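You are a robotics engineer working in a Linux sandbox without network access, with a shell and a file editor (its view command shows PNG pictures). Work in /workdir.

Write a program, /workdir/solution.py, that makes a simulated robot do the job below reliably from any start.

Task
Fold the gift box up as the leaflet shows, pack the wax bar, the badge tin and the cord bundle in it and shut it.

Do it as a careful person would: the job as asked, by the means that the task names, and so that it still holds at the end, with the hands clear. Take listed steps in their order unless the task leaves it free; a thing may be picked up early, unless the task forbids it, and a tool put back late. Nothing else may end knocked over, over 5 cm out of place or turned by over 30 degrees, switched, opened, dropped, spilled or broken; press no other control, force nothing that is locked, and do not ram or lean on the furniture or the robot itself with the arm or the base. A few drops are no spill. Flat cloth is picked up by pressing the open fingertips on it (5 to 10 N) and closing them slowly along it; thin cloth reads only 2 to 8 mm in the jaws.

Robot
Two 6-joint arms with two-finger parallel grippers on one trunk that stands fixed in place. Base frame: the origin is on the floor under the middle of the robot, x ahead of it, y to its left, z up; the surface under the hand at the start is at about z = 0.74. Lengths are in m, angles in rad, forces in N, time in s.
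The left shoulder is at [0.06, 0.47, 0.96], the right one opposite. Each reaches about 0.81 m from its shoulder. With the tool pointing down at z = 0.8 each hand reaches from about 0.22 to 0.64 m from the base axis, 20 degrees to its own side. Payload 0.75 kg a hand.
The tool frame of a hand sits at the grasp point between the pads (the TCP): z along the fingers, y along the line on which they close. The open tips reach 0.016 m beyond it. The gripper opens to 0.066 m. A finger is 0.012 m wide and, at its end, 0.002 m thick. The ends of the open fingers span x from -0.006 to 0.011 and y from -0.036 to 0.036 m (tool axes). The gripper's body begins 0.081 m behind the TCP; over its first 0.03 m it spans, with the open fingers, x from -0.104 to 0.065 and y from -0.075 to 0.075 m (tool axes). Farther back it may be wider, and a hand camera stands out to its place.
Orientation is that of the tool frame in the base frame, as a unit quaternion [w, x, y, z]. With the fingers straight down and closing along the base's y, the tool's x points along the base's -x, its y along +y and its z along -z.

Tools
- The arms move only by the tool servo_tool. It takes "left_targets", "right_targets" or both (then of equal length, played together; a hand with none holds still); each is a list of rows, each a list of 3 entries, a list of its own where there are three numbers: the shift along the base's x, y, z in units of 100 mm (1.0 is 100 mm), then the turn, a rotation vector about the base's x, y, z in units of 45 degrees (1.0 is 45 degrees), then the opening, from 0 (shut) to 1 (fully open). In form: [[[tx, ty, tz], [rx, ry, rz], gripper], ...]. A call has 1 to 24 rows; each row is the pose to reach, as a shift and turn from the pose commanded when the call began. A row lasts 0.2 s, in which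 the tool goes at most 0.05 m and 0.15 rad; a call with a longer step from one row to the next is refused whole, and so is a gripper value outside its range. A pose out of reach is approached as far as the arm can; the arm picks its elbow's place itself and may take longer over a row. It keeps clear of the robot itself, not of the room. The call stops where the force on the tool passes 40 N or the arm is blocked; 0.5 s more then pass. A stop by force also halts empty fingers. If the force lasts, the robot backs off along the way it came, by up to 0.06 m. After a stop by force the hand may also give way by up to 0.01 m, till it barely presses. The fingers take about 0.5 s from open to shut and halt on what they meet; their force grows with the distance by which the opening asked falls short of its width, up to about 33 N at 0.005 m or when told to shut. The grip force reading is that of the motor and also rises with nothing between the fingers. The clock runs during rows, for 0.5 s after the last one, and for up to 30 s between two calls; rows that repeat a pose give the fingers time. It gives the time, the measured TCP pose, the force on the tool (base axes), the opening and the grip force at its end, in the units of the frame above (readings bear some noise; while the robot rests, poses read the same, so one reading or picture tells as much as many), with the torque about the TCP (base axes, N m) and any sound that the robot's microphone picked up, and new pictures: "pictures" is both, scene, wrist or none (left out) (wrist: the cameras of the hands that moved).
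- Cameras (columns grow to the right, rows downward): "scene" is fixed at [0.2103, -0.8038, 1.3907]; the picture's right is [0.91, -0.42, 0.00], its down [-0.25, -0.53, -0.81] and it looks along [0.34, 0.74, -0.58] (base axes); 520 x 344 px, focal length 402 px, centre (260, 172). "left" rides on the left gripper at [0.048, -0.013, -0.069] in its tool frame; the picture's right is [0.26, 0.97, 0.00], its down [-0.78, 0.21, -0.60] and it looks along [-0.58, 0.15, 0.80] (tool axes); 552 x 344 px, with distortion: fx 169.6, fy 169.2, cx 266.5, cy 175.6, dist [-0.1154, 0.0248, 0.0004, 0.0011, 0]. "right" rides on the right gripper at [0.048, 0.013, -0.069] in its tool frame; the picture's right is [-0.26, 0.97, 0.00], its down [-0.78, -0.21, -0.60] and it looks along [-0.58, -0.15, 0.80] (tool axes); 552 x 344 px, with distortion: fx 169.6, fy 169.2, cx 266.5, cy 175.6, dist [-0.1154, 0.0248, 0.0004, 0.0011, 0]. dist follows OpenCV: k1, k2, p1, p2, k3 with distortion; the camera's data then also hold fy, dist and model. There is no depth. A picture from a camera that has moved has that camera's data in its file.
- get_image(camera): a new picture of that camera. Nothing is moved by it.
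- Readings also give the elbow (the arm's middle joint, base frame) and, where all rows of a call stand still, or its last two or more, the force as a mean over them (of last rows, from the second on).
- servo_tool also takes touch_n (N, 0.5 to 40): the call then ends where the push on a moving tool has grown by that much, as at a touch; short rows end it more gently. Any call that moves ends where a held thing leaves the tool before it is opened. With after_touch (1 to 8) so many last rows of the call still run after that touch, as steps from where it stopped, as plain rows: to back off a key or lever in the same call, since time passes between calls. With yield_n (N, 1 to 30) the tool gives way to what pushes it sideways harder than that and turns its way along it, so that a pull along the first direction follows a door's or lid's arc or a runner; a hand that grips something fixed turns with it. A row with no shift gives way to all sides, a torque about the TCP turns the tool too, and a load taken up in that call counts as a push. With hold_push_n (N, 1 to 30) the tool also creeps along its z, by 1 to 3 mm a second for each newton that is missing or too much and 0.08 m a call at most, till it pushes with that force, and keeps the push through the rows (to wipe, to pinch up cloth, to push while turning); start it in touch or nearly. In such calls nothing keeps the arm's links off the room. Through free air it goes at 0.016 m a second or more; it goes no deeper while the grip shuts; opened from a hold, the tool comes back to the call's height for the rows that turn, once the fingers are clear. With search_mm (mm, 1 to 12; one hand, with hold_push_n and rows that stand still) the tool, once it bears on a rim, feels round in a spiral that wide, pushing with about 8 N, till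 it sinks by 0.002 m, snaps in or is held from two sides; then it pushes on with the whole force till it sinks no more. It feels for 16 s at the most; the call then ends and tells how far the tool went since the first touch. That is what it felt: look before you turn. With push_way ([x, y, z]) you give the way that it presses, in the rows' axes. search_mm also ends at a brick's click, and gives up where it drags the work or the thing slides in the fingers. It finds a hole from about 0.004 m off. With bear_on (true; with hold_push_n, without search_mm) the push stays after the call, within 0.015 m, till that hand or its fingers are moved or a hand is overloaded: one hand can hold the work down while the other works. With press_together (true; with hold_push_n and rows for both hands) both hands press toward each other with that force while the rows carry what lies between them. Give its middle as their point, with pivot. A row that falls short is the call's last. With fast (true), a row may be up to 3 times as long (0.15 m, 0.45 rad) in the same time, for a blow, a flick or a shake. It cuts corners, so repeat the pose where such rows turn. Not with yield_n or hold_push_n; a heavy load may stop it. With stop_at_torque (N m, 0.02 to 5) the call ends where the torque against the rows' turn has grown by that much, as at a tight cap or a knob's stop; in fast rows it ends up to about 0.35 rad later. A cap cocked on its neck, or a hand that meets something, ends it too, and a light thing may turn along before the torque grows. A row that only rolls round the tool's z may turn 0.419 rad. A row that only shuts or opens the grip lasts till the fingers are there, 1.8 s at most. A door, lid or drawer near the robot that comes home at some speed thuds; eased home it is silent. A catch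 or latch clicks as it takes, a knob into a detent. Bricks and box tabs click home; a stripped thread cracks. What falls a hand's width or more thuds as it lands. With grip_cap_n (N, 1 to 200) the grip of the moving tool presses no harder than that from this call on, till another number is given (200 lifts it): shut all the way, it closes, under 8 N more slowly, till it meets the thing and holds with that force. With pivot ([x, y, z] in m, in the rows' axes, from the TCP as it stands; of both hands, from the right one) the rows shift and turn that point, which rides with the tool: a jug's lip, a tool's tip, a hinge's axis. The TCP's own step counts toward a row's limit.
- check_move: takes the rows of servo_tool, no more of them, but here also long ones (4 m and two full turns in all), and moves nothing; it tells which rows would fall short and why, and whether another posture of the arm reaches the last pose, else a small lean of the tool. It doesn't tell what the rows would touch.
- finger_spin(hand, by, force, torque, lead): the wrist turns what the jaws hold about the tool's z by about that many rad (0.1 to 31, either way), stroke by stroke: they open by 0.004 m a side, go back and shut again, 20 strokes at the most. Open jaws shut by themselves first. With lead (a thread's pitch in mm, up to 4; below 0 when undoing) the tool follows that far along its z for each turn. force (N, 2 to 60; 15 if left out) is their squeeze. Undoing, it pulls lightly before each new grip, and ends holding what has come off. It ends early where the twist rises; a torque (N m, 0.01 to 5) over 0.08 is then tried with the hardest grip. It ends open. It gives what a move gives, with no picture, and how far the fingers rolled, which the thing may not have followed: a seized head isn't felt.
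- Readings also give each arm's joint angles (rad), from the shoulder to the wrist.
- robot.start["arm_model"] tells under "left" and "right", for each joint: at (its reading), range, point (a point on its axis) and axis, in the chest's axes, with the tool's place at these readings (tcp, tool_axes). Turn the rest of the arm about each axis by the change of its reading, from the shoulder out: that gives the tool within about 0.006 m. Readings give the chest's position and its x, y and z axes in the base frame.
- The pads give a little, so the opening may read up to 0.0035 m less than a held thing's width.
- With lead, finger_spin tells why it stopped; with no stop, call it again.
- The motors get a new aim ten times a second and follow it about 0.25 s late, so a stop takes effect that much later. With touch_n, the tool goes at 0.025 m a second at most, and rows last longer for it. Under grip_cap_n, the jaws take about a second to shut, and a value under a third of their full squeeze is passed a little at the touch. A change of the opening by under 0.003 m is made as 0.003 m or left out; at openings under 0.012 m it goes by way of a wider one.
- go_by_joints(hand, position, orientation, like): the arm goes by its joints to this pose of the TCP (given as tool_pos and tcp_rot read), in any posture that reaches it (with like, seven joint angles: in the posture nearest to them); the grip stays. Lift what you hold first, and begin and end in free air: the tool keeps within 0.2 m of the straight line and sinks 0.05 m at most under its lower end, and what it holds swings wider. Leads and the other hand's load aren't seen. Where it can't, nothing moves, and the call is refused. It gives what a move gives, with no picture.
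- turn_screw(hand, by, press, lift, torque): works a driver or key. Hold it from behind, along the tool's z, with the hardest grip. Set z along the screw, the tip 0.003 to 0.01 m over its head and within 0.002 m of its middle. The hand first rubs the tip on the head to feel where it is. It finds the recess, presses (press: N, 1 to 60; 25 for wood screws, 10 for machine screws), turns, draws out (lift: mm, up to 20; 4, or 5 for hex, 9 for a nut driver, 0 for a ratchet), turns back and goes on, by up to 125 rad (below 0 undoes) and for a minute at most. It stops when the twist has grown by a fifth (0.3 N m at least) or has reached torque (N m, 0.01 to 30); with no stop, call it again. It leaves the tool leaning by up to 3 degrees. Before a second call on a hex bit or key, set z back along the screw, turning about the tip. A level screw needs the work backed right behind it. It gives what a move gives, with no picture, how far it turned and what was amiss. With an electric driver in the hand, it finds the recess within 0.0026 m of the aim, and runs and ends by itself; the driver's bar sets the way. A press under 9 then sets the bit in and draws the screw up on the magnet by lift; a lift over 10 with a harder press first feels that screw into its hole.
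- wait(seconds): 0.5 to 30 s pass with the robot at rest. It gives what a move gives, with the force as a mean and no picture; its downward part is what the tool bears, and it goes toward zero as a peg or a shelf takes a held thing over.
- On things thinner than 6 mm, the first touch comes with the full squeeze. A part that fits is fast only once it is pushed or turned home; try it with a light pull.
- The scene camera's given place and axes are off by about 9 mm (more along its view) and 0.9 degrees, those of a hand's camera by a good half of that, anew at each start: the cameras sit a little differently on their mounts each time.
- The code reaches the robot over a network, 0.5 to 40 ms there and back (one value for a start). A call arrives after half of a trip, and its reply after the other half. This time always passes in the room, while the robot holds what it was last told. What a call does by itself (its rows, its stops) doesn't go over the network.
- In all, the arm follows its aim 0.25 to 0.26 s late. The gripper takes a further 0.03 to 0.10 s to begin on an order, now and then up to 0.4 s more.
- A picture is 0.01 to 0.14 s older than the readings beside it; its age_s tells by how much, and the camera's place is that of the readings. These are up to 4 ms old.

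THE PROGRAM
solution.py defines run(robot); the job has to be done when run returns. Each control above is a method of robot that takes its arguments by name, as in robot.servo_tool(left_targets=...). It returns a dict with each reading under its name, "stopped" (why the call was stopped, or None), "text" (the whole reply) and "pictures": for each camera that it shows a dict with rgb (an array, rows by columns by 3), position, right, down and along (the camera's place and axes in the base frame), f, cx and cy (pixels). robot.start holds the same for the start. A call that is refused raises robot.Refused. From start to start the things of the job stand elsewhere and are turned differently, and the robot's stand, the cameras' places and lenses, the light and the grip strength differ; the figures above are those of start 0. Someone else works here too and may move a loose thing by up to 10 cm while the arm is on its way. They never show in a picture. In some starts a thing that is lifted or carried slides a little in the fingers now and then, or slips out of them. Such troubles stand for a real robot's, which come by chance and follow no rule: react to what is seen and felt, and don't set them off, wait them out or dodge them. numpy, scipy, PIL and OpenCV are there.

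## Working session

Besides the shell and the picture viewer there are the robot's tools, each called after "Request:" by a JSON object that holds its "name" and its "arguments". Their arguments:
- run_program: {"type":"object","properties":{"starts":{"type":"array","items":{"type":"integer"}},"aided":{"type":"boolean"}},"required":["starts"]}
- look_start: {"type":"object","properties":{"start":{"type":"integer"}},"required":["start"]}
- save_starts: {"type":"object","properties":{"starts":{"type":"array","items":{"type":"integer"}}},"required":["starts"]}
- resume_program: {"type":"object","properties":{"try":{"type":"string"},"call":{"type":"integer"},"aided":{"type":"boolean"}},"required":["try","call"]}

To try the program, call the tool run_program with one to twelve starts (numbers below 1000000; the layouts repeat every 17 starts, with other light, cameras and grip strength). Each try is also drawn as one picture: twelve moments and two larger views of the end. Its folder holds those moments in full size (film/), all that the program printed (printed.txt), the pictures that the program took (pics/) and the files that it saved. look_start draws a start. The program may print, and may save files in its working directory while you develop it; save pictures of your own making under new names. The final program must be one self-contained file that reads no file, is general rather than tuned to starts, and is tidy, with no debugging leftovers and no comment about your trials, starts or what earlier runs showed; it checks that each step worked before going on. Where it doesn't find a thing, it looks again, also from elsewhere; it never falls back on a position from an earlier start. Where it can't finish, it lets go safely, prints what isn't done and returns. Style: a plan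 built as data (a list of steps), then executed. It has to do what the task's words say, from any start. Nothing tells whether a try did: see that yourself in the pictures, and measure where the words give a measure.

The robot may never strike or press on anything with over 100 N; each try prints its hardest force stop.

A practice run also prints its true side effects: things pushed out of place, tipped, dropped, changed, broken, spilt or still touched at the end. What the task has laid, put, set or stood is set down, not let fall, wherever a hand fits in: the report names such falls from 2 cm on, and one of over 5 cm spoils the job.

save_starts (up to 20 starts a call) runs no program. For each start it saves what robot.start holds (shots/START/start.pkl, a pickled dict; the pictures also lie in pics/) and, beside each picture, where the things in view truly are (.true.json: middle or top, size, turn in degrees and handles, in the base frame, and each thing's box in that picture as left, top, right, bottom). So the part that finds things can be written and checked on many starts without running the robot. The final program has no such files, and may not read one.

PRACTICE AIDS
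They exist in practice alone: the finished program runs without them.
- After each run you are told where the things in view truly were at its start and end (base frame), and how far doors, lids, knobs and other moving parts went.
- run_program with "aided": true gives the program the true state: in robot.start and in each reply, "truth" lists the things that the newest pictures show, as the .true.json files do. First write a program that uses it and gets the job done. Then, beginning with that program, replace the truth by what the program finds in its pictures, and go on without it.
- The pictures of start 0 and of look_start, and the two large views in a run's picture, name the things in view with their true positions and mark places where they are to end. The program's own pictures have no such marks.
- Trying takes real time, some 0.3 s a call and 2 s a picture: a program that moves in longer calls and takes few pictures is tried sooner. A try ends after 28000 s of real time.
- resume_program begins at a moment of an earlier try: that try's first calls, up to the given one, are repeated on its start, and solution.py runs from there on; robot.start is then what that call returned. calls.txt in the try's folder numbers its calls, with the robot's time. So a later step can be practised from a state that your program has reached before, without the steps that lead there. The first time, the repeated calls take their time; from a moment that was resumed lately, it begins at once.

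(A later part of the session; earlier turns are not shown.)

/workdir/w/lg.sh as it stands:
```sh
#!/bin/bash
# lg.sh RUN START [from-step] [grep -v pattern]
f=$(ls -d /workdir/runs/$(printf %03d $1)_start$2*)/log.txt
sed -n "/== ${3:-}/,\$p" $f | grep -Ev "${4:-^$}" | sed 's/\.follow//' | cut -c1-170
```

Request:
{"name": "run_program", "arguments": {"starts": [0,1,2,3,4,5], "aided": true}}

```text
start 0: the program ran to its end; ended at 1589 s after 756 calls; force stops 0; side effects: none; picture: runs/051_start0/film.png
truly, at the start (base frame, m): gift box middle [0.423, -0.214, 0.741], turned 26.0 degrees; wax bar middle [0.605, 0.078, 0.749], turned -110.0 degrees; gift box inside top [0.422, -0.213, 0.743], turned 26.0 degrees; badge tin middle [0.432, 0.215, 0.749], turned -55.0 degrees; cord bundle middle [0.718, 0.209, 0.749], turned 79.0 degrees; gift box back wall middle [0.376, -0.118, 0.741], turned to -0.0 degrees (shut 90.0, open 0.0); gift box right back ear middle [0.468, -0.074, 0.741], turned to 0.0 degrees (shut 90.0, open 0.0); gift box left back ear middle [0.284, -0.162, 0.741], turned to 0.0 degrees (shut 90.0, open 0.0); gift box lid middle [0.332, -0.026, 0.741], turned to 0.0 degrees (shut 90.0, open 0.0); gift box right side middle [0.515, -0.17, 0.741], turned to -0.0 degrees (shut 90.0, open 0.0); gift box left side middle [0.33, -0.258, 0.741], turned to -0.0 degrees (shut 90.0, open 0.0); gift box right lid wing middle [0.414, 0.017, 0.741], turned to 0.0 degrees (shut 90.0, open 0.0); gift box left lid wing middle [0.248, -0.062, 0.741], turned to 0.0 degrees (shut 90.0, open 0.0); gift box front wall middle [0.469, -0.311, 0.741], turned to -0.0 degrees (shut 90.0, open 0.0); gift box right front ear middle [0.561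, -0.267, 0.741], turned to -0.0 degrees (shut 90.0, open 0.0); gift box left front ear middle [0.377, -0.355, 0.741], turned to -0.0 degrees (shut 90.0, open 0.0)
truly, at the end (base frame, m): gift box middle [0.352, -0.124, 0.742], turned 177.0 degrees; wax bar middle [0.506, 0.136, 0.749], turned -90.0 degrees; gift box inside top [0.351, -0.126, 0.743], turned 177.0 degrees; cord bundle middle [0.546, 0.324, 0.749], turned 90.0 degrees; gift box lid flap middle [0.338, -0.43, 0.742], turned to 0.2 degrees (shut 90.0, open 0.0); gift box lid middle [0.342, -0.333, 0.741], turned to 0.0 degrees (shut 90.0, open 0.0); gift box right lid wing middle [0.251, -0.332, 0.742], turned to 0.1 degrees (shut 90.0, open 0.0); gift box left lid wing middle [0.434, -0.34, 0.742], turned to 0.1 degrees (shut 90.0, open 0.0); gift box back wall middle [0.347, -0.231, 0.742], turned to -0.0 degrees (shut 90.0, open 0.0); gift box right back ear middle [0.299, -0.203, 0.768], turned to 84.4 degrees (shut 90.0, open 0.0); gift box left back ear middle [0.397, -0.207, 0.768], turned to 84.5 degrees (shut 90.0, open 0.0); gift box right side middle [0.274, -0.12, 0.767], turned to 88.1 degrees (shut 90.0, open 0.0); gift box left side middle [0.429, -0.127, 0.767], turned to 87.5 degrees (shut 90.0, open 0.0); gift box left front ear middle [0.403, -0.045, 0.768], turned to 84.4 degrees (shut 90.0, open 0.0); gift box right front ear middle [0.306, -0.034, 0.768], turned to 70.5 degrees (shut 90.0, open 0.0); gift box inner wall middle [0.357, 0.01, 0.78], turned to 74.2 degrees (shut 90.0, open 0.0)
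truly, parts that move: gift box back wall turns from 90 (shut) to 0 (open) degrees: -0 at the start, -1.7 to 3.7 on the way, -0 at the end; gift box right back ear turns from 90 (shut) to 0 (open) degrees: 0 at the start, -34.3 to 143 on the way, 84.4 at the end; gift box left back ear turns from 90 (shut) to 0 (open) degrees: 0 at the start, -27.9 to 143.1 on the way, 84.5 at the end; gift box lid turns from 90 (shut) to 0 (open) degrees: 0 at the start, -0.2 to 1.9 on the way, 0 at the end; gift box right side turns from 90 (shut) to 0 (open) degrees: -0 at the start, -0 to 149.9 on the way, 88.1 at the end; gift box left side turns from 90 (shut) to 0 (open) degrees: -0 at the start, -0 to 148.3 on the way, 87.5 at the end; gift box right lid wing turns from 90 (shut) to 0 (open) degrees: 0 at the start, 0 to 0.1 on the way, 0.1 at the end; gift box left lid wing turns from 90 (shut) to 0 (open) degrees: 0 at the start, 0 to 0.1 on the way, 0.1 at the end
FAILED Trouble('gave up: roll the inner wall over till its tabs click') [('<lambda>', 1966), ('_do', 1964)]
END call 756 real 1715s back=-0 be+=84 be-=84 lid=0 s+=88 s-=88 w+=0 w-=0 front=12 fe+=70 fe-=84 rim=13 inner=74 flap=0

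start 1: the program ran to its end; ended at 1250 s after 641 calls; force stops 5, the hardest at 48 N; side effects: none; picture: runs/051_start1/film.png
truly, at the start (base frame, m): gift box middle [0.537, -0.285, 0.741], turned -167.0 degrees; wax bar middle [0.542, 0.015, 0.749], turned 114.0 degrees; gift box inside top [0.537, -0.287, 0.743], turned -167.0 degrees; badge tin middle [0.385, 0.133, 0.749], turned -59.0 degrees; cord bundle middle [0.522, 0.12, 0.749], turned -1.0 degrees; gift box right front ear middle [0.414, -0.203, 0.741], turned to -0.0 degrees (shut 90.0, open 0.0); gift box inner wall middle [0.501, -0.125, 0.741], turned to 0.0 degrees (shut 90.0, open 0.0); gift box right side middle [0.437, -0.308, 0.741], turned to -0.0 degrees (shut 90.0, open 0.0); gift box wall top middle [0.507, -0.152, 0.741], turned to -0.0 degrees (shut 90.0, open 0.0); gift box front wall middle [0.513, -0.181, 0.741], turned to -0.0 degrees (shut 90.0, open 0.0); gift box right back ear middle [0.46, -0.412, 0.741], turned to 0.0 degrees (shut 90.0, open 0.0); gift box back wall middle [0.56, -0.39, 0.741], turned to -0.0 degrees (shut 90.0, open 0.0); gift box left front ear middle [0.613, -0.158, 0.741], turned to -0.0 degrees (shut 90.0, open 0.0); gift box left side middle [0.636, -0.263, 0.741], turned to -0.0 degrees (shut 90.0, open 0.0)
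truly, at the end (base frame, m): gift box middle [0.353, -0.013, 0.742], turned 178.0 degrees; wax bar middle [0.517, 0.217, 0.749], turned 88.0 degrees; gift box inside top [0.353, -0.015, 0.743], turned 178.0 degrees; badge tin middle [0.443, 0.316, 0.749], turned -100.0 degrees; cord bundle middle [0.541, 0.317, 0.749], turned 90.0 degrees; gift box lid flap middle [0.342, -0.319, 0.742], turned to 0.2 degrees (shut 90.0, open 0.0); gift box lid middle [0.345, -0.222, 0.741], turned to 0.0 degrees (shut 90.0, open 0.0); gift box right lid wing middle [0.254, -0.222, 0.742], turned to 0.1 degrees (shut 90.0, open 0.0); gift box left lid wing middle [0.437, -0.228, 0.742], turned to 0.3 degrees (shut 90.0, open 0.0); gift box wall top middle [0.357, 0.1, 0.785], turned to 31.2 degrees (shut 90.0, open 0.0); gift box back wall middle [0.349, -0.12, 0.741], turned to -0.0 degrees (shut 90.0, open 0.0); gift box inner wall middle [0.356, 0.078, 0.799], turned to 73.0 degrees (shut 90.0, open 0.0); gift box right back ear middle [0.302, -0.093, 0.767], turned to 83.1 degrees (shut 90.0, open 0.0); gift box left back ear middle [0.398, -0.096, 0.767], turned to 84.3 degrees (shut 90.0, open 0.0); gift box front wall middle [0.356, 0.084, 0.762], turned to 52.2 degrees (shut 90.0, open 0.0); gift box right front ear middle [0.308, 0.068, 0.767], turned to 87.1 degrees (shut 90.0, open 0.0)
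truly, parts that move: gift box right front ear turns from 90 (shut) to 0 (open) degrees: -0 at the start, -34.1 to 142.6 on the way, 87.1 at the end; gift box inner wall turns from 90 (shut) to 0 (open) degrees: 0 at the start, 0 to 128 on the way, 73 at the end; gift box right side turns from 90 (shut) to 0 (open) degrees: -0 at the start, -0 to 149.9 on the way, 89.7 at the end; gift box wall top turns from 90 (shut) to 0 (open) degrees: -0 at the start, -0.3 to 61.2 on the way, 31.2 at the end; gift box front wall turns from 90 (shut) to 0 (open) degrees: -0 at the start, -1.1 to 90.6 on the way, 52.2 at the end; gift box right back ear turns from 90 (shut) to 0 (open) degrees: 0 at the start, -34.6 to 143.2 on the way, 83.1 at the end; gift box back wall turns from 90 (shut) to 0 (open) degrees: -0 at the start, -1.2 to 2.9 on the way, -0 at the end; gift box left front ear turns from 90 (shut) to 0 (open) degrees: -0 at the start, -28.5 to 143.2 on the way, 86.6 at the end
FAILED Trouble('gave up: roll the inner wall over till its tabs click') [('<lambda>', 1966), ('_do', 1964)]
END call 641 real 1269s fe+=87 inner=73 s+=90 rim=31 front=52 be+=83 back=-0 fe-=87 s-=89 be-=84 lid=0 w+=0 flap=0 w-=0

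start 2: the program ran to its end; ended at 1179 s after 538 calls; force stops 0; side effects: none; picture: runs/051_start2/film.png
truly, at the start (base frame, m): gift box middle [0.399, -0.073, 0.741], turned 178.0 degrees; wax bar middle [0.434, 0.276, 0.749], turned -179.0 degrees; gift box inside top [0.399, -0.075, 0.743], turned 178.0 degrees; badge tin middle [0.579, 0.126, 0.749], turned 38.0 degrees; cord bundle middle [0.547, 0.277, 0.749], turned -89.0 degrees; gift box right side middle [0.297, -0.07, 0.741], turned to -0.0 degrees (shut 90.0, open 0.0); gift box inner wall middle [0.403, 0.092, 0.741], turned to 0.0 degrees (shut 90.0, open 0.0); gift box right front ear middle [0.3, 0.037, 0.741], turned to -0.0 degrees (shut 90.0, open 0.0); gift box front wall middle [0.402, 0.034, 0.741], turned to -0.0 degrees (shut 90.0, open 0.0); gift box right back ear middle [0.294, -0.177, 0.741], turned to 0.0 degrees (shut 90.0, open 0.0); gift box back wall middle [0.396, -0.18, 0.741], turned to -0.0 degrees (shut 90.0, open 0.0); gift box wall top middle [0.403, 0.063, 0.741], turned to -0.0 degrees (shut 90.0, open 0.0); gift box left side middle [0.501, -0.076, 0.741], turned to -0.0 degrees (shut 90.0, open 0.0); gift box left front ear middle [0.504, 0.032, 0.741], turned to -0.0 degrees (shut 90.0, open 0.0); gift box left back ear middle [0.498, -0.182, 0.741], turned to 0.0 degrees (shut 90.0, open 0.0); gift box right lid wing middle [0.301, -0.283, 0.741], turned to 0.0 degrees (shut 90.0, open 0.0)
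truly, at the end (base frame, m): gift box middle [0.34, -0.078, 0.742], turned -179.0 degrees; wax bar middle [0.44, 0.327, 0.749], turned -89.0 degrees; gift box inside top [0.34, -0.08, 0.743], turned -179.0 degrees; badge tin middle [0.512, 0.224, 0.749], turned -11.0 degrees; cord bundle middle [0.538, 0.328, 0.749], turned -90.0 degrees; gift box lid flap middle [0.345, -0.385, 0.742], turned to 0.4 degrees (shut 90.0, open 0.0); gift box lid middle [0.343, -0.288, 0.742], turned to 1.1 degrees (shut 90.0, open 0.0); gift box right lid wing middle [0.252, -0.292, 0.742], turned to 0.2 degrees (shut 90.0, open 0.0); gift box left lid wing middle [0.435, -0.29, 0.742], turned to 0.1 degrees (shut 90.0, open 0.0); gift box back wall middle [0.342, -0.186, 0.742], turned to -1.4 degrees (shut 90.0, open 0.0); gift box right back ear middle [0.293, -0.16, 0.769], turned to 83.5 degrees (shut 90.0, open 0.0); gift box left back ear middle [0.39, -0.159, 0.768], turned to 83.8 degrees (shut 90.0, open 0.0); gift box right side middle [0.263, -0.079, 0.768], turned to 88.5 degrees (shut 90.0, open 0.0); gift box left side middle [0.417, -0.077, 0.768], turned to 89.6 degrees (shut 90.0, open 0.0); gift box inner wall middle [0.339, 0.049, 0.782], turned to 59.4 degrees (shut 90.0, open 0.0); gift box wall top middle [0.339, 0.055, 0.755], turned to 36.3 degrees (shut 90.0, open 0.0)
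truly, parts that move: gift box right side turns from 90 (shut) to 0 (open) degrees: -0 at the start, -0 to 151.6 on the way, 88.5 at the end; gift box inner wall turns from 90 (shut) to 0 (open) degrees: 0 at the start, 0 to 113.2 on the way, 59.4 at the end; gift box right front ear turns from 90 (shut) to 0 (open) degrees: -0 at the start, -40.3 to 143.4 on the way, 84.8 at the end; gift box front wall turns from 90 (shut) to 0 (open) degrees: -0 at the start, -1.5 to 90.5 on the way, 13 at the end; gift box right back ear turns from 90 (shut) to 0 (open) degrees: 0 at the start, -40.7 to 142.8 on the way, 83.5 at the end; gift box back wall turns from 90 (shut) to 0 (open) degrees: -0 at the start, -2.6 to 3.7 on the way, -1.4 at the end; gift box wall top turns from 90 (shut) to 0 (open) degrees: -0 at the start, -0.2 to 97.4 on the way, 36.3 at the end; gift box left side turns from 90 (shut) to 0 (open) degrees: -0 at the start, -0 to 160.9 on the way, 89.6 at the end
FAILED Trouble('gave up: roll the inner wall over till its tabs click') [('<lambda>', 1966), ('_do', 1964)]
END call 538 real 1262s s+=88 inner=59 fe+=85 front=13 be+=84 back=-1 rim=36 s-=90 fe-=85 be-=84 w+=0 lid=1 w-=0 flap=0

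start 3: the program ran to its end; ended at 1685 s after 844 calls; force stops 0; side effects: none; picture: runs/051_start3/film.png
truly, at the start (base frame, m): gift box middle [0.429, -0.108, 0.741], turned -167.0 degrees; wax bar middle [0.587, 0.271, 0.749], turned 76.0 degrees; gift box inside top [0.43, -0.11, 0.743], turned -167.0 degrees; badge tin middle [0.638, 0.165, 0.749], turned 11.0 degrees; cord bundle middle [0.559, 0.081, 0.749], turned -19.0 degrees; gift box right side middle [0.33, -0.13, 0.741], turned to -0.0 degrees (shut 90.0, open 0.0); gift box right back ear middle [0.353, -0.234, 0.741], turned to 0.0 degrees (shut 90.0, open 0.0); gift box right front ear middle [0.306, -0.025, 0.741], turned to -0.0 degrees (shut 90.0, open 0.0); gift box back wall middle [0.453, -0.213, 0.741], turned to -0.0 degrees (shut 90.0, open 0.0); gift box front wall middle [0.406, -0.003, 0.741], turned to -0.0 degrees (shut 90.0, open 0.0); gift box wall top middle [0.399, 0.025, 0.741], turned to -0.0 degrees (shut 90.0, open 0.0); gift box inner wall middle [0.393, 0.053, 0.741], turned to 0.0 degrees (shut 90.0, open 0.0); gift box right lid wing middle [0.386, -0.335, 0.741], turned to 0.0 degrees (shut 90.0, open 0.0); gift box left side middle [0.529, -0.086, 0.741], turned to -0.0 degrees (shut 90.0, open 0.0); gift box lid middle [0.475, -0.312, 0.741], turned to 0.0 degrees (shut 90.0, open 0.0); gift box left back ear middle [0.552, -0.19, 0.741], turned to 0.0 degrees (shut 90.0, open 0.0)
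truly, at the end (base frame, m): gift box middle [0.351, -0.096, 0.742], turned 178.0 degrees; wax bar middle [0.445, 0.322, 0.749], turned 89.0 degrees; gift box inside top [0.351, -0.098, 0.743], turned 178.0 degrees; badge tin middle [0.52, 0.22, 0.749], turned -77.0 degrees; cord bundle middle [0.544, 0.323, 0.749], turned 89.0 degrees; gift box lid flap middle [0.341, -0.402, 0.742], turned to 0.4 degrees (shut 90.0, open 0.0); gift box lid middle [0.344, -0.305, 0.741], turned to 0.1 degrees (shut 90.0, open 0.0); gift box right lid wing middle [0.253, -0.305, 0.742], turned to 0.3 degrees (shut 90.0, open 0.0); gift box left lid wing middle [0.436, -0.311, 0.742], turned to 0.1 degrees (shut 90.0, open 0.0); gift box back wall middle [0.348, -0.203, 0.742], turned to -0.2 degrees (shut 90.0, open 0.0); gift box right back ear middle [0.299, -0.176, 0.768], turned to 83.6 degrees (shut 90.0, open 0.0); gift box left back ear middle [0.4, -0.179, 0.77], turned to 83.3 degrees (shut 90.0, open 0.0); gift box right side middle [0.274, -0.093, 0.767], turned to 87.6 degrees (shut 90.0, open 0.0); gift box left side middle [0.431, -0.099, 0.767], turned to 83.4 degrees (shut 90.0, open 0.0); gift box inner wall middle [0.356, 0.035, 0.782], turned to 54.9 degrees (shut 90.0, open 0.0); gift box wall top middle [0.356, 0.038, 0.755], turned to 33.5 degrees (shut 90.0, open 0.0)
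truly, parts that move: gift box right side turns from 90 (shut) to 0 (open) degrees: -0 at the start, -0 to 148.5 on the way, 87.6 at the end; gift box right back ear turns from 90 (shut) to 0 (open) degrees: 0 at the start, -28.6 to 143.2 on the way, 83.6 at the end; gift box right front ear turns from 90 (shut) to 0 (open) degrees: -0 at the start, -28.1 to 143.2 on the way, 68.4 at the end; gift box back wall turns from 90 (shut) to 0 (open) degrees: -0 at the start, -1.5 to 3.2 on the way, -0.2 at the end; gift box front wall turns from 90 (shut) to 0 (open) degrees: -0 at the start, -1.3 to 90.6 on the way, 12.2 at the end; gift box wall top turns from 90 (shut) to 0 (open) degrees: -0 at the start, -0.2 to 66.4 on the way, 33.5 at the end; gift box inner wall turns from 90 (shut) to 0 (open) degrees: 0 at the start, 0 to 125.2 on the way, 54.9 at the end; gift box right lid wing turns from 90 (shut) to 0 (open) degrees: 0 at the start, 0 to 0.4 on the way, 0.3 at the end
FAILED Trouble('gave up: roll the inner wall over till its tabs click') [('<lambda>', 1966), ('_do', 1964)]
END call 844 real 1758s s+=88 be+=84 fe+=68 back=-0 front=12 rim=34 inner=55 w+=0 s-=83 lid=0 be-=83 w-=0 flap=0 fe-=84

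start 4: the program ran to its end; ended at 1613 s after 800 calls; force stops 0; side effects: none; picture: runs/051_start4/film.png
truly, at the start (base frame, m): gift box middle [0.466, -0.209, 0.741], turned 177.0 degrees; wax bar middle [0.666, 0.118, 0.749], turned -81.0 degrees; gift box inside top [0.466, -0.211, 0.743], turned 177.0 degrees; badge tin middle [0.52, 0.055, 0.749], turned -130.0 degrees; cord bundle middle [0.564, 0.171, 0.749], turned 136.0 degrees; gift box right side middle [0.364, -0.203, 0.741], turned to -0.0 degrees (shut 90.0, open 0.0); gift box right back ear middle [0.359, -0.31, 0.741], turned to 0.0 degrees (shut 90.0, open 0.0); gift box right front ear middle [0.37, -0.096, 0.741], turned to -0.0 degrees (shut 90.0, open 0.0); gift box back wall middle [0.461, -0.316, 0.741], turned to -0.0 degrees (shut 90.0, open 0.0); gift box front wall middle [0.472, -0.102, 0.741], turned to -0.0 degrees (shut 90.0, open 0.0); gift box wall top middle [0.474, -0.073, 0.741], turned to -0.0 degrees (shut 90.0, open 0.0); gift box inner wall middle [0.475, -0.044, 0.741], turned to 0.0 degrees (shut 90.0, open 0.0); gift box left side middle [0.568, -0.214, 0.741], turned to -0.0 degrees (shut 90.0, open 0.0); gift box right lid wing middle [0.364, -0.416, 0.741], turned to 0.0 degrees (shut 90.0, open 0.0); gift box lid middle [0.455, -0.418, 0.741], turned to 0.0 degrees (shut 90.0, open 0.0); gift box left back ear middle [0.563, -0.321, 0.741], turned to 0.0 degrees (shut 90.0, open 0.0)
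truly, at the end (base frame, m): gift box middle [0.342, -0.032, 0.741], turned -180.0 degrees; wax bar middle [0.33, 0.0, 0.752], turned -179.0 degrees; gift box inside top [0.342, -0.034, 0.743], turned -180.0 degrees; badge tin middle [0.307, -0.06, 0.752], turned -156.0 degrees; cord bundle middle [0.366, -0.064, 0.752], turned 91.0 degrees; gift box wall top middle [0.341, 0.046, 0.793], turned to 78.1 degrees (shut 90.0, open 0.0); gift box inner wall middle [0.341, 0.043, 0.769], turned to 100.9 degrees (shut 90.0, open 0.0); gift box front wall middle [0.341, 0.05, 0.767], turned to 89.6 degrees (shut 90.0, open 0.0); gift box right side middle [0.265, -0.032, 0.767], turned to 90.1 degrees (shut 90.0, open 0.0); gift box left side middle [0.418, -0.032, 0.767], turned to 89.6 degrees (shut 90.0, open 0.0); gift box right back ear middle [0.294, -0.114, 0.767], turned to 83.5 degrees (shut 90.0, open 0.0); gift box left back ear middle [0.39, -0.113, 0.767], turned to 83.7 degrees (shut 90.0, open 0.0); gift box back wall middle [0.342, -0.139, 0.741], turned to -0.0 degrees (shut 90.0, open 0.0); gift box right lid wing middle [0.27, -0.245, 0.761], turned to 91.5 degrees (shut 90.0, open 0.0); gift box lid middle [0.342, -0.241, 0.741], turned to 0.0 degrees (shut 90.0, open 0.0); gift box left lid wing middle [0.413, -0.244, 0.761], turned to 91.3 degrees (shut 90.0, open 0.0)
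truly, parts that move: gift box right side turns from 90 (shut) to 0 (open) degrees: -0 at the start, -0 to 153 on the way, 90.1 at the end; gift box right back ear turns from 90 (shut) to 0 (open) degrees: 0 at the start, -45.7 to 143.2 on the way, 83.5 at the end; gift box right front ear turns from 90 (shut) to 0 (open) degrees: -0 at the start, -45.3 to 142.7 on the way, 89.6 at the end; gift box back wall turns from 90 (shut) to 0 (open) degrees: -0 at the start, -1.2 to 3.6 on the way, -0 at the end; gift box front wall turns from 90 (shut) to 0 (open) degrees: -0 at the start, -1.4 to 90.5 on the way, 89.6 at the end; gift box wall top turns from 90 (shut) to 0 (open) degrees: -0 at the start, -0.2 to 81.4 on the way, 78.1 at the end; gift box inner wall turns from 90 (shut) to 0 (open) degrees: 0 at the start, 0 to 109.1 on the way, 100.9 at the end; gift box left side turns from 90 (shut) to 0 (open) degrees: -0 at the start, -0 to 161 on the way, 89.6 at the end
FAILED Trouble('gave up: shut the lid') [('<lambda>', 1966), ('_do', 1964)]
END call 800 real 1657s s+=90 be+=84 fe+=90 back=-0 front=90 rim=78 inner=101 s-=90 w+=92 lid=0 be-=84 fe-=90 w-=91 flap=69

start 5: the program ran to its end; ended at 547 s after 304 calls; force stops 0; side effects: none; picture: runs/051_start5/film.png
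truly, at the start (base frame, m): gift box middle [0.433, -0.045, 0.741], turned -159.0 degrees; wax bar middle [0.582, 0.168, 0.749], turned -73.0 degrees; gift box inside top [0.434, -0.047, 0.743], turned -159.0 degrees; badge tin middle [0.663, 0.242, 0.749], turned 155.0 degrees; cord bundle middle [0.347, 0.214, 0.749], turned -53.0 degrees; gift box right side middle [0.338, -0.082, 0.741], turned to -0.0 degrees (shut 90.0, open 0.0); gift box right front ear middle [0.299, 0.018, 0.741], turned to -0.0 degrees (shut 90.0, open 0.0); gift box right back ear middle [0.376, -0.182, 0.741], turned to 0.0 degrees (shut 90.0, open 0.0); gift box front wall middle [0.394, 0.055, 0.741], turned to -0.0 degrees (shut 90.0, open 0.0); gift box back wall middle [0.472, -0.146, 0.741], turned to -0.0 degrees (shut 90.0, open 0.0); gift box wall top middle [0.384, 0.082, 0.741], turned to -0.0 degrees (shut 90.0, open 0.0); gift box inner wall middle [0.374, 0.108, 0.741], turned to 0.0 degrees (shut 90.0, open 0.0); gift box left side middle [0.528, -0.009, 0.741], turned to -0.0 degrees (shut 90.0, open 0.0); gift box left front ear middle [0.49, 0.092, 0.741], turned to -0.0 degrees (shut 90.0, open 0.0); gift box right lid wing middle [0.424, -0.277, 0.741], turned to 0.0 degrees (shut 90.0, open 0.0); gift box left back ear middle [0.567, -0.108, 0.741], turned to 0.0 degrees (shut 90.0, open 0.0)
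truly, at the end (base frame, m): gift box middle [0.383, -0.405, 0.742], turned 173.0 degrees; wax bar middle [0.582, 0.168, 0.749], turned -73.0 degrees; gift box inside top [0.383, -0.406, 0.743], turned 173.0 degrees; badge tin middle [0.663, 0.242, 0.749], turned 155.0 degrees; cord bundle middle [0.347, 0.214, 0.749], turned -53.0 degrees; gift box right side middle [0.307, -0.395, 0.767], turned to 88.7 degrees (shut 90.0, open 0.0); gift box right front ear middle [0.312, -0.288, 0.767], turned to -17.0 degrees (shut 90.0, open 0.0); gift box right back ear middle [0.287, -0.499, 0.767], turned to -12.8 degrees (shut 90.0, open 0.0); gift box left side middle [0.468, -0.416, 0.765], turned to 68.6 degrees (shut 90.0, open 0.0); gift box front wall middle [0.397, -0.298, 0.742], turned to -0.0 degrees (shut 90.0, open 0.0); gift box wall top middle [0.401, -0.27, 0.741], turned to 0.0 degrees (shut 90.0, open 0.0); gift box back wall middle [0.369, -0.511, 0.742], turned to -0.0 degrees (shut 90.0, open 0.0); gift box left front ear middle [0.482, -0.309, 0.765], turned to 0.0 degrees (shut 90.0, open 0.0); gift box inner wall middle [0.405, -0.241, 0.742], turned to -0.0 degrees (shut 90.0, open 0.0); gift box left back ear middle [0.454, -0.522, 0.765], turned to 0.4 degrees (shut 90.0, open 0.0); gift box lid middle [0.356, -0.612, 0.741], turned to 0.0 degrees (shut 90.0, open 0.0)
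truly, parts that move: gift box right side turns from 90 (shut) to 0 (open) degrees: -0 at the start, -0 to 150.8 on the way, 88.7 at the end; gift box right front ear turns from 90 (shut) to 0 (open) degrees: -0 at the start, -37.2 to -0 on the way, -17 at the end; gift box right back ear turns from 90 (shut) to 0 (open) degrees: 0 at the start, -37.7 to 0.1 on the way, -12.8 at the end; gift box front wall turns from 90 (shut) to 0 (open) degrees: -0 at the start, -0 to 0.4 on the way, -0 at the end; gift box back wall turns from 90 (shut) to 0 (open) degrees: -0 at the start, -0.1 to 0.1 on the way, -0 at the end; gift box wall top turns from 90 (shut) to 0 (open) degrees: -0 at the start, -0 to -0 on the way, 0 at the end; gift box inner wall turns from 90 (shut) to 0 (open) degrees: 0 at the start, 0 to 0 on the way, -0 at the end; gift box left side turns from 90 (shut) to 0 (open) degrees: -0 at the start, -0 to 119.6 on the way, 68.6 at the end
FAILED Trouble('gave up: stand the sides up') [('<lambda>', 1966), ('_do', 1964)]
END call 304 real 556s s+=89 fe+=-17 be+=-13 front=-0 back=-0 rim=0 inner=-0 s-=69 fe-=0 w+=0 be-=0 lid=0 w-=0 flap=0
```

```bash
cd /workdir; w/lg.sh 51 0 raise | head -120
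```

```text
== raise at call 353
#354 764s hold_down.travel r [0 208 90] L0 e[-1.2 -1.0 0.1] F[0 -1 -4] w65.9/0 | 340,-11,180 
#355 765s hold_down.travel r [1 215 73] L0 e[0.6 0.3 0.1] F[-0 -0 2] w65.9/0 | 340,-11,180 
#356 look r 142/0/1 moved[-0.4  0.4 -0. ] err[ 2.3  1.6 -0.1] rim=7(0) inner=9(17)
#357 767s hold_down r [-0 216 9] L0 e[-0.5 1.4 -0.0] F[-2 -1 2] w65.9/0 | 340,-11,180 
#358 768s hold_down.press r [-0 217 4] L0 e[-0.5 2.0 0.7] F[-2 0 22] w65.9/0 | 340,-11,180 
#359 770s look_at_flap.travel l [-0 -144 79] L0 e[-0.3 1.1 -0.5] F[-4 6 -1] w65.9/0 | 340,-11,180 
#360 look l 71/-0/0 moved[-0.4  0.   0.1] err[1.9 1.6 0. ] rim=7(0) inner=9(17)
#361 773s pull_up l [1 -183 66] L44 e[0.7 -0.7 -1.0] F[-1 1 2] w44.6/0 | 340,-11,180 
#362 776s pull_up l [1 -161 19] L45 e[1.1 -1.5 -0.7] F[3 -3 3] w44.6/0 | 340,-11,180 
#363 777s pull_up l [3 -158 29] L46 e[2.7 3.4 2.1] F[-3 6 -5] w1.8/33 | 339,-10,180 tilt2 z4 back=1 front=4 rim=6 inner=30
#364 780s pull_up l [2 -149 54] L25 e[2.3 -2.3 -3.0] F[-0 1 -3] w1.8/33 | 339,-10,180 tilt6 z10 back=4 lid=2 front=9 rim=10 inner=39
#365 784s pull_up l [2 -112 79] L4 e[2.3 -5.4 -5.5] F[5 -8 1] w1.8/34 | 339,-10,180 tilt3 z4 back=3 lid=0 front=52 fe+=86 rim=8 inner=31
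#366 787s pull_up l [2 -68 83] L27 e[1.6 -2.7 -4.7] F[7 -13 2] w1.8/33 | 339,-10,180 tilt2 z2 s-=86 front=90 fe+=90 fe-=90 rim=4 inner=22
#367 798s wait l [1 -67 83] L28 e[1.3 -2.3 -4.8] F[5 -8 3] w1.8/33 | 339,-10,180 tilt2 z2 
#368 800s pull_up l [2 -123 80] L17 e[1.9 0.5 -0.8] F[-4 4 -3] w1.8/33 | 339,-10,180 tilt3 z6 lid=1 front=51 fe+=85 fe-=85 rim=1 inner=18
#369 802s pull_up l [1 -124 129] L17 e[0.6 -0.8 -1.0] F[-1 1 -4] w40.0/0 | 339,-10,180 back=-0 lid=0
#370 look s 205/0/0 moved[-0.9  1.   0.1] err[2.  1.6 0.1] rim=8(1) inner=7(18) s+=89(90)
#370 look l 126/1/3 moved[ 0.3 -1.1  0. ] err[2.3 0.5 0.2] rim=8(1) inner=9(18) s-=88(86)
#370 look s 205/0/0 moved[-0.9  1.   0.1] err[2.  1.6 0.1] rim=8(1) inner=7(18) s+=89(90)
#370 look l 126/1/3 moved[ 0.3 -1.1  0. ] err[2.3 0.5 0.2] rim=8(1) inner=9(18) s-=88(86)
#370 look s 205/0/2 moved[-0.8  1.   6.1] err[2.1 1.6 0.1] rim=8(1) inner=7(18) s+=89(90)
#370 look l 126/1/3 moved[ 0.2 -1.1  0. ] err[2.3 0.5 0.2] rim=8(1) inner=9(18) s-=88(86)
#370 look s 205/0/2 moved[-1.   1.  -5.9] err[2.  1.6 0.2] rim=8(1) inner=7(18)
#370 look l 126/1/3 moved[ 0.3 -1.1  0. ] err[2.3 0.5 0.2] rim=8(1) inner=9(18) s-=88(86)
#370 look s 205/0/7 moved[-0.7 -0.2  0.1] err[2.2 0.4 0.1] front=43(51) rim=9(1) inner=12(18) s+=89(90)
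#370 look l 126/1/7 moved[-0.   0.3  0.1] err[2.2 0.7 0.2] front=49(51) rim=9(1) inner=11(18) s-=88(86)
#370 look s 205/0/7 moved[-0.7 -0.2  0.1] err[2.2 0.4 0.1] front=43(51) rim=9(1) inner=12(18) s+=89(90)
#370 look l 126/1/7 moved[-0.   0.3  0.1] err[2.2 0.7 0.2] front=49(51) rim=9(1) inner=11(18) s-=88(86)
#370 look s 205/0/10 moved[-14.1  -0.3   6. ] err[2.8 0.3 0. ] front=43(51) rim=9(1) inner=12(18) s+=89(90)
#370 look l 126/1/7 moved[-0.5  0.4  0.1] err[2.3 0.7 0.2] front=49(51) rim=9(1) inner=11(18) s-=88(86)
#370 look s 205/0/9 moved[-0.8 -0.2 -5.9] err[2.1 0.4 0.1] front=43(51) rim=9(1) inner=12(18) s+=89(90)
#370 look l 126/1/7 moved[0.1 0.3 0.1] err[2.2 0.7 0.2] front=49(51) rim=9(1) inner=11(18) s-=88(86)
#370 look s 184/9/0 moved[-0.6  1.8  0.1] err[2.4 2.4 0.1] front=0(51) rim=9(1) inner=9(18) s+=89(90)
#370 look l 67/63/3 REJECTED moved[0. 0. 0.] err[2.4 2.4 0.1] front=0(51) rim=9(1) inner=9(18)
#370 look s 184/9/0 moved[-0.6  1.8  0.1] err[2.4 2.4 0.1] front=0(51) rim=9(1) inner=9(18) s+=89(90)
#370 look l 67/63/3 REJECTED moved[0. 0. 0.] err[2.4 2.4 0.1] front=0(51) rim=9(1) inner=9(18)
#370 look s 184/9/3 moved[-13.9   1.7   6. ] err[3.  2.3 0.1] front=0(51) rim=9(1) inner=9(18) s+=89(90)
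#370 look l 67/63/3 REJECTED moved[0. 0. 0.] err[3.  2.3 0.1] front=0(51) rim=9(1) inner=9(18)
#370 look s 184/9/2 moved[-0.7  1.8 -5.9] err[2.3 2.4 0.1] front=0(51) rim=9(1) inner=9(18) s+=89(90)
#370 look l 67/63/3 REJECTED moved[0. 0. 0.] err[2.3 2.4 0.1] front=0(51) rim=9(1) inner=9(18)
== latch at call 370
#371 808s roll_over.travel l [-0 -176 87] L32 e[-0.2 -0.9 -0.9] F[-1 1 2] w65.9/0 | 339,-10,180 
#372 809s roll_over l [-0 -176 58] L32 e[-0.4 -0.3 0.5] F[0 0 2] w65.9/0 | 339,-10,180 
#374 820s roll_over l [0 -99 69] L31 e[0.1 -7.8 -5.9] F[3 -5 1] w65.9/0 | 339,-10,180 s-=85.6 front=90.5 fe+=90.0 fe-=90.0 rim=4.0 inner=23.7
#375 822s roll_over l [0 -90 63] L31 e[0.1 -8.1 -5.6] F[3 -4 4] w65.9/0 | 339,-10,180 rim=9.8 inner=34.8
#376 824s roll_over l [0 -83 55] L31 e[0.3 -8.5 -5.6] F[3 -5 5] w65.9/0 | 339,-10,180 fe-=90.6 rim=17.2 inner=45.7
#377 826s roll_over l [0 -79 46] L29 e[0.4 -8.2 -6.0] F[3 -7 4] w65.9/0 | 339,-10,180 fe+=90.7 fe-=91.3 rim=30.7 inner=50.9
#378 827s roll_over l [0 -73 42] L25 e[0.1 -6.4 -4.0] F[3 -6 4] w59.0/0 | 339,-10,180 fe+=91.5 fe-=92.2 rim=43.4 inner=52.7
#379 829s roll_over l [0 -66 35] L21 e[0.3 -4.3 -4.2] F[2 -4 4] w48.2/0 | 339,-10,180 fe+=92.5 fe-=93.2 rim=54.7 inner=55.5
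#380 831s roll_over l [2 -64 29] L16 e[1.7 -1.6 -3.3] F[2 -3 4] w42.5/1 | 339,-10,180 s+=86.8 s-=86.3 front=90.1 rim=62.1 inner=61.0
#381 833s roll_over l [2 -68 21] L11 e[1.7 -3.0 -4.3] F[3 -5 5] w32.8/2 | 339,-10,180 s-=87.1 fe+=92.0 fe-=92.0 rim=66.7 inner=76.1
#382 836s roll_over l [2 -72 15] L6 e[2.0 -3.2 -5.5] F[3 -5 4] w25.6/1 | 339,-10,180 s+=88.0 s-=87.9 front=88.2 fe+=89.4 fe-=89.4 inner=90.6
#383 837s roll_over l [2 -76 13] L2 e[0.0 0.0 0.0] F[1 -2 0] w15.8/2 | 339,-10,180 front=89.2 rim=67.7 inner=103.0 stopped in row 4 (left hand): the held thing left the t
#384 839s roll_over l [0 -76 18] L0 e[0.0 1.5 3.7] F[-1 2 -0] w8.6/17 | 341,-13,180 tilt2 z4 back=0.7 lid=1.0 front=90.0 rim=68.6 inner=111.4
#385 845s roll_over l [0 -77 18] L0 e[0.1 0.9 3.5] F[0 1 -1] w8.6/17 | 341,-12,180 tilt2 z4 
#386 847s roll_over l [3 -80 13] L0 e[2.9 -2.5 -2.1] F[1 -1 7] w8.6/16 | 339,-9,-180 back=0.0 lid=-0.0
#387 848s roll_over l [3 -80 13] L0 e[2.9 -2.5 -2.1] F[-1 2 9] w8.3/19 | 339,-9,-180 
#388 849s wait l [3 -80 13] L0 e[2.9 -2.5 -2.1] F[-1 1 8] w8.3/19 | 339,-9,-180 
#389 850s roll_over l [3 -80 13] L0 e[2.9 -2.5 -2.1] F[-1 1 8] w8.3/20 | 339,-9,-180 
#390 852s wait l [3 -80 13] L0 e[2.9 -2.5 -2.1] F[1 1 8] w8.3/20 | 339,-9,-180 
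#391 853s roll_over l [3 -80 13] L0 e[2.9 -2.5 -2.1] F[-1 1 9] w8.6/14 | 339,-9,-180 
#392 854s wait l [3 -80 13] L0 e[2.9 -2.5 -2.1] F[-1 1 9] w8.6/13 | 339,-9,-180 
#393 856s roll_over l [3 -80 13] L0 e[2.9 -2.5 -2.1] F[-0 1 7] w8.6/11 | 339,-9,-180 
#394 857s wait l [3 -80 13] L0 e[2.9 -2.5 -2.1] F[-0 1 9] w8.6/10 | 339,-9,-180 
#395 858s roll_over l [3 -80 13] L0 e[2.9 -2.5 -2.1] F[-1 1 8] w8.6/10 | 339,-9,-180 
#396 860s wait l [3 -80 13] L0 e[2.9 -2.5 -2.1] F[0 1 9] w8.6/10 | 339,-9,-180 
#397 861s roll_over l [3 -80 13] L0 e[2.9 -2.5 -2.1] F[-0 1 9] w9.0/8 | 339,-9,-180 
#398 862s wait l [3 -80 13] L0 e[2.9 -2.5 -2.1] F[-1 1 8] w9.0/7 | 339,-9,-180 
#399 864s roll_over l [-0 -77 17] L0 e[-0.2 0.9 2.3] F[-1 2 -3] w14.4/2 | 341,-10,180 tilt1 z2 front=89.6 rim=61.8 inner=110.1
#400 867s roll_over l [-3 -61 57] L27 e[-3.3 5.4 9.5] F[-4 5 -3] w59.4/0 | 344,-29,180 tilt2 z4 back=1.2 lid=0.9 front=58.5 fe+=86.7 fe-=86.7 rim=39.0 inner=66.3
#401 870s roll_over l [-2 -61 152] L27 e[-2.4 5.3 9.1] F[-1 1 -3] w65.5/0 | 342,-35,-180 back=-0.7 fe+=83.6 fe-=84.4 rim=19.1 inner=67.4
#402 look s 180/0/3 moved[  2.5 -22.8   0.2] err[1.7 2.8 0.4] front=90(58) rim=80(19) inner=99(67) fe+=90(84) fe-=90(84)
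#402 look l 83/47/2 REJECTED moved[0. 0. 0.] err[1.7 2.8 0.4] front=90(58) rim=80(19) inner=99(67) fe+=90(84) fe-=90(84)
#402 look s 180/0/0 moved[2.6 4.5 0.2] err[1.8 2.2 0.4] front=90(58) rim=80(19) inner=99(67) fe+=90(84) fe-=90(84)
#402 look l 83/47/2 REJECTED moved[0. 0. 0.] err[1.8 2.2 0.4] front=90(58) rim=80(19) inner=99(67) fe+=90(84) fe-=90(84)
#402 look s 180/0/5 moved[-10.9 -22.9   6.1] err[2.3 2.7 0.3] front=90(58) rim=80(19) inner=99(67) fe+=90(84) fe-=90(84)
#402 look l 83/47/2 REJECTED moved[0. 0. 0.] err[2.3 2.7 0.3] front=90(58) rim=80(19) inner=99(67) fe+=90(84) fe-=90(84)
#402 look s 180/0/2 moved[ 2.5  4.5 -5.8] err[1.7 2.2 0.4] front=90(58) rim=80(19) inner=99(67) fe+=90(84) fe-=90(84)
#402 look l 83/47/2 REJECTED moved[0. 0. 0.] err[1.7 2.2 0.4] front=90(58) rim=80(19) inner=99(67) fe+=90(84) fe-=90(84)
#402 look s 189/1/6 moved[  2.7 -23.3   0.1] err[1.9 2.3 0.3] front=43(58) rim=54(19) inner=46(67)
#402 look l 137/8/2 moved[-0.9  1.2  0.1] err[1.  3.5 0.4] front=38(58) rim=55(19) inner=47(67) s+=90(88)
#402 look s 189/1/3 moved[2.8 3.9 0.1] err[2.  1.6 0.3] front=43(58) rim=54(19) inner=46(67) s-=89(88)
#402 look l 138/9/3 moved[-1.1  1.5  0.1] err[0.9 3.1 0.4] front=38(58) rim=55(19) inner=48(67) s+=90(88)
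#402 look s 189/1/5 moved[2.9 3.9 6.1] err[2.1 1.6 0.3] front=43(58) rim=54(19) inner=46(67) s-=89(88)
#402 look l 138/9/3 moved[-1.1  1.6  0.1] err[0.9 3.1 0.4] front=38(58) rim=55(19) inner=48(67) s+=90(88)
#402 look s 189/1/5 moved[-10.8   3.9  -5.9] err[2.4 1.6 0.3] front=43(58) rim=54(19) inner=46(67) s-=89(88)
#402 look l 138/9/3 moved[-1.4  1.6  0.1] err[1.  3.1 0.4] front=38(58) rim=55(19) inner=48(67) s+=90(88)
#402 look s 192/1/3 moved[  2.7 -22.6   0.1] err[1.9 3.1 0.3] front=49(58) rim=40(19) inner=39(67)
#402 look l 149/0/4 moved[-0.3  0.8  0. ] err[1.6 3.9 0.4] front=41(58) rim=42(19) inner=45(67)
#402 look s 192/1/0 moved[2.8 4.8 0.1] err[2.  2.5 0.3] front=49(58) rim=40(19) inner=39(67) s-=89(88)
#402 look l 149/0/4 moved[-0.4  1.2  0. ] err[1.6 3.7 0.4] front=41(58) rim=42(19) inner=45(67)
#402 look s 192/1/2 moved[2.9 4.8 6.1] err[2.1 2.5 0.3] front=49(58) rim=40(19) inner=39(67) s-=89(88)
#402 look l 149/0/4 moved[-0.4  1.2  0.1] err[1.6 3.7 0.4] front=41(58) rim=42(19) inner=45(67)
#402 look s 192/1/3 moved[-10.9  -8.9  -5.9] err[2.3 2.8 0.3] front=49(58) rim=40(19) inner=39(67) s-=89(88)
#402 look l 149/0/4 moved[-0.6  1.   0.1] err[1.7 3.8 0.4] front=41(58) rim=42(19) inner=45(67)
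#402 look s 193/3/9 moved[  2.6 -22.2   0.2] err[1.7 3.4 0.3] front=64(58) rim=26(19) inner=37(67)
#402 look l 128/3/19 moved[ 0.  2. -0.] err[1.8 5.4 0.3] front=45(58) rim=29(19) inner=55(67)
#402 look s 193/3/7 moved[2.7 5.2 0.1] err[1.8 2.9 0.3] front=64(58) rim=26(19) inner=37(67)
#402 look l 127/2/20 moved[-0.1  2.3 -0. ] err[1.8 5.1 0.3] front=45(58) rim=29(19) inner=56(67)
#402 look s 193/3/9 moved[-10.8   5.1   6.1] err[2.4 2.8 0.3] front=64(58) rim=26(19) inner=37(67)
#402 look l 127/2/20 moved[-0.5  2.3  0. ] err[2.  5.1 0.3] front=45(58) rim=29(19) inner=56(67)
#402 look s 193/3/9 moved[-10.9   5.2  -5.9] err[2.2 2.8 0.3] front=64(58) rim=26(19) inner=37(67)
#402 look l 127/2/20 moved[-0.3  2.3  0. ] err[1.9 5.2 0.3] front=45(58) rim=29(19) inner=56(67)
#402 look s 181/27/3 moved[  2.7 -22.5   0.1] err[1.9 3.2 0.3] front=50(58) rim=10(19) inner=10(67)
#402 look l 112/24/3 moved[ 0.4 -1.8 -0. ] err[2.2 1.4 0.3] front=56(58) rim=11(19) inner=16(67)
#402 look s 181/27/0 moved[2.8 5.  0.1] err[2.  2.6 0.3] front=50(58) rim=10(19) inner=10(67) s-=89(88)
#402 look l 112/24/3 moved[ 0.3 -1.4  0. ] err[2.2 1.2 0.3] front=56(58) rim=11(19) inner=16(67)
#402 look s 181/27/2 moved[-10.6   4.9   6.1] err[2.6 2.5 0.3] front=50(58) rim=10(19) inner=10(67) s-=89(88)
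#402 look l 112/24/3 moved[-0.1 -1.4  0. ] err[2.4 1.2 0.3] front=56(58) rim=10(19) inner=16(67)
#402 look s 29/119/2 REJECTED moved[0. 0. 0.] err[ -14.8 -114.3  -11.8] front=51(58) rim=10(19) inner=10(67)
#402 look l 45/90/28 REJECTED moved[0. 0. 0.] err[ -14.8 -114.3  -11.8] front=51(58) rim=10(19) inner=10(67)
#404 878s roll_over.travel l [0 -104 116] L27 e[0.2 -1.2 1.1] F[-0 0 3] w65.5/0 | 342,-35,-180 front=41.0
#405 879s roll_over l [2 -109 77] L26 e[1.5 -5.5 -7.6] F[0 1 2] w0.0/26 | 342,-35,-180 
#407 887s roll_over l [-3 -64 42] L21 e[-2.7 -2.4 2.2] F[4 -8 12] w47.2/0 | 346,-76,179 back=0.0 lid=-0.0 front=33.2 fe+=87.7 fe-=87.7 rim=39.3 inner=88.5
#408 889s roll_over l [-4 -59 44] L17 e[-3.8 3.8 11.9] F[2 -6 20] w41.0/0 | 347,-78,179 front=33.8 fe+=92.8 fe-=92.9
#409 891s roll_over l [-4 -56 46] L14 e[-3.9 9.0 20.5] F[6 -11 24] w34.9/0 | 347,-79,179 fe+=96.2 fe-=96.3
#410 893s roll_over l [-4 -52 48] L10 e[-3.8 16.1 27.3] F[6 -7 27] w27.0/1 | 347,-79,179 fe+=97.0 fe-=97.0
#411 894s roll_over l [-4 -53 47] L7 e[-3.9 19.9 30.4] F[4 -4 27] w17.3/2 | 347,-79,179 back=-1.7 lid=1.2 front=27.9 fe+=87.8 fe-=87.8 rim=40.3 inner=89.8
#412 896s roll_over l [1 -75 16] L0 e[1.3 2.3 1.7] F[-1 3 5] w6.8/0 | 346,-77,179 front=0.4 fe+=84.7 fe-=84.7 rim=45.9 inner=112.5
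```

```bash
cd /workdir && for s in 0 1 2 3 4 5; do echo "--- $s"; grep -E '^[a-z]|^==' runs/051_start$s/log.txt | cut -c1-150 | tr '\n' ';'; echo; done
```

```text
--- 0
== find at call 2;== items at call 2;== sides at call 2;== clear at call 197;== backears at call 248;== startfront at call 287;== frontears at call 323;== raise at call 353;== latch at call 370;roll the inner wall over till its tabs click: the tabs do not click home;roll the inner wall over till its tabs click: the tabs do not click home;roll the inner wall over till its tabs click: the tabs do not click home;
--- 1
== find at call 2;== items at call 2;== sides at call 2;stand the sides up: the right arm halted: stopped in row 9 (right hand): the force on the tool passed its limit at 40 N (the readings are from after t;stand the sides up: the right arm halted: stopped in row 9 (right hand): the force on the tool passed its limit at 48 N (the readings are from after t;== clear at call 375;== backears at call 427;== startfront at call 466;== frontears at call 496;== raise at call 525;== latch at call 542;roll the inner wall over till its tabs click: the left arm halted: stopped in row 3 (left hand): the force on the tool passed its limit at 40 N (the r;roll the inner wall over till its tabs click: the left arm halted: stopped in row 4 (left hand): the force on the tool passed its limit at 40 N (the r;roll the inner wall over till its tabs click: the left arm halted: stopped in row 3 (left hand): the force on the tool passed its limit at 40 N (the r;
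--- 2
== find at call 2;== items at call 2;== sides at call 2;== clear at call 205;== backears at call 257;turn the back ears in: a pose is out of the right arm's reach;== startfront at call 307;== frontears at call 335;== raise at call 365;== latch at call 382;roll the inner wall over till its tabs click: row 1 steps farther than a row can; nothing moved;roll the inner wall over till its tabs click: a pose is out of the left arm's reach;roll the inner wall over till its tabs click: the box is not to be seen;
--- 3
== find at call 2;== items at call 2;== sides at call 2;== clear at call 259;== backears at call 313;turn the back ears in: a pose is out of the right arm's reach;turn the back ears in: a pose is out of the right arm's reach;== startfront at call 366;== frontears at call 404;== raise at call 433;== latch at call 450;roll the inner wall over till its tabs click: the tabs do not click home;roll the inner wall over till its tabs click: the tabs do not click home;roll the inner wall over till its tabs click: the tabs do not click home;
--- 4
== find at call 2;== items at call 2;== sides at call 2;== clear at call 223;== backears at call 283;== startfront at call 321;== frontears at call 347;== raise at call 376;== latch at call 393;== wings at call 459;== flap at call 636;== topack at call 692;== bar at call 713;== tin at call 731;== cord at call 748;== shut at call 764;shut the lid: the left arm halted: out of reach;shut the lid: the right arm halted: out of reach;shut the lid: the right arm halted: out of reach;
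--- 5
== find at call 2;== items at call 2;== sides at call 2;stand the sides up: the right arm halted: out of reach;stand the sides up: the box is not to be seen;stand the sides up: the box is not to be seen;
```

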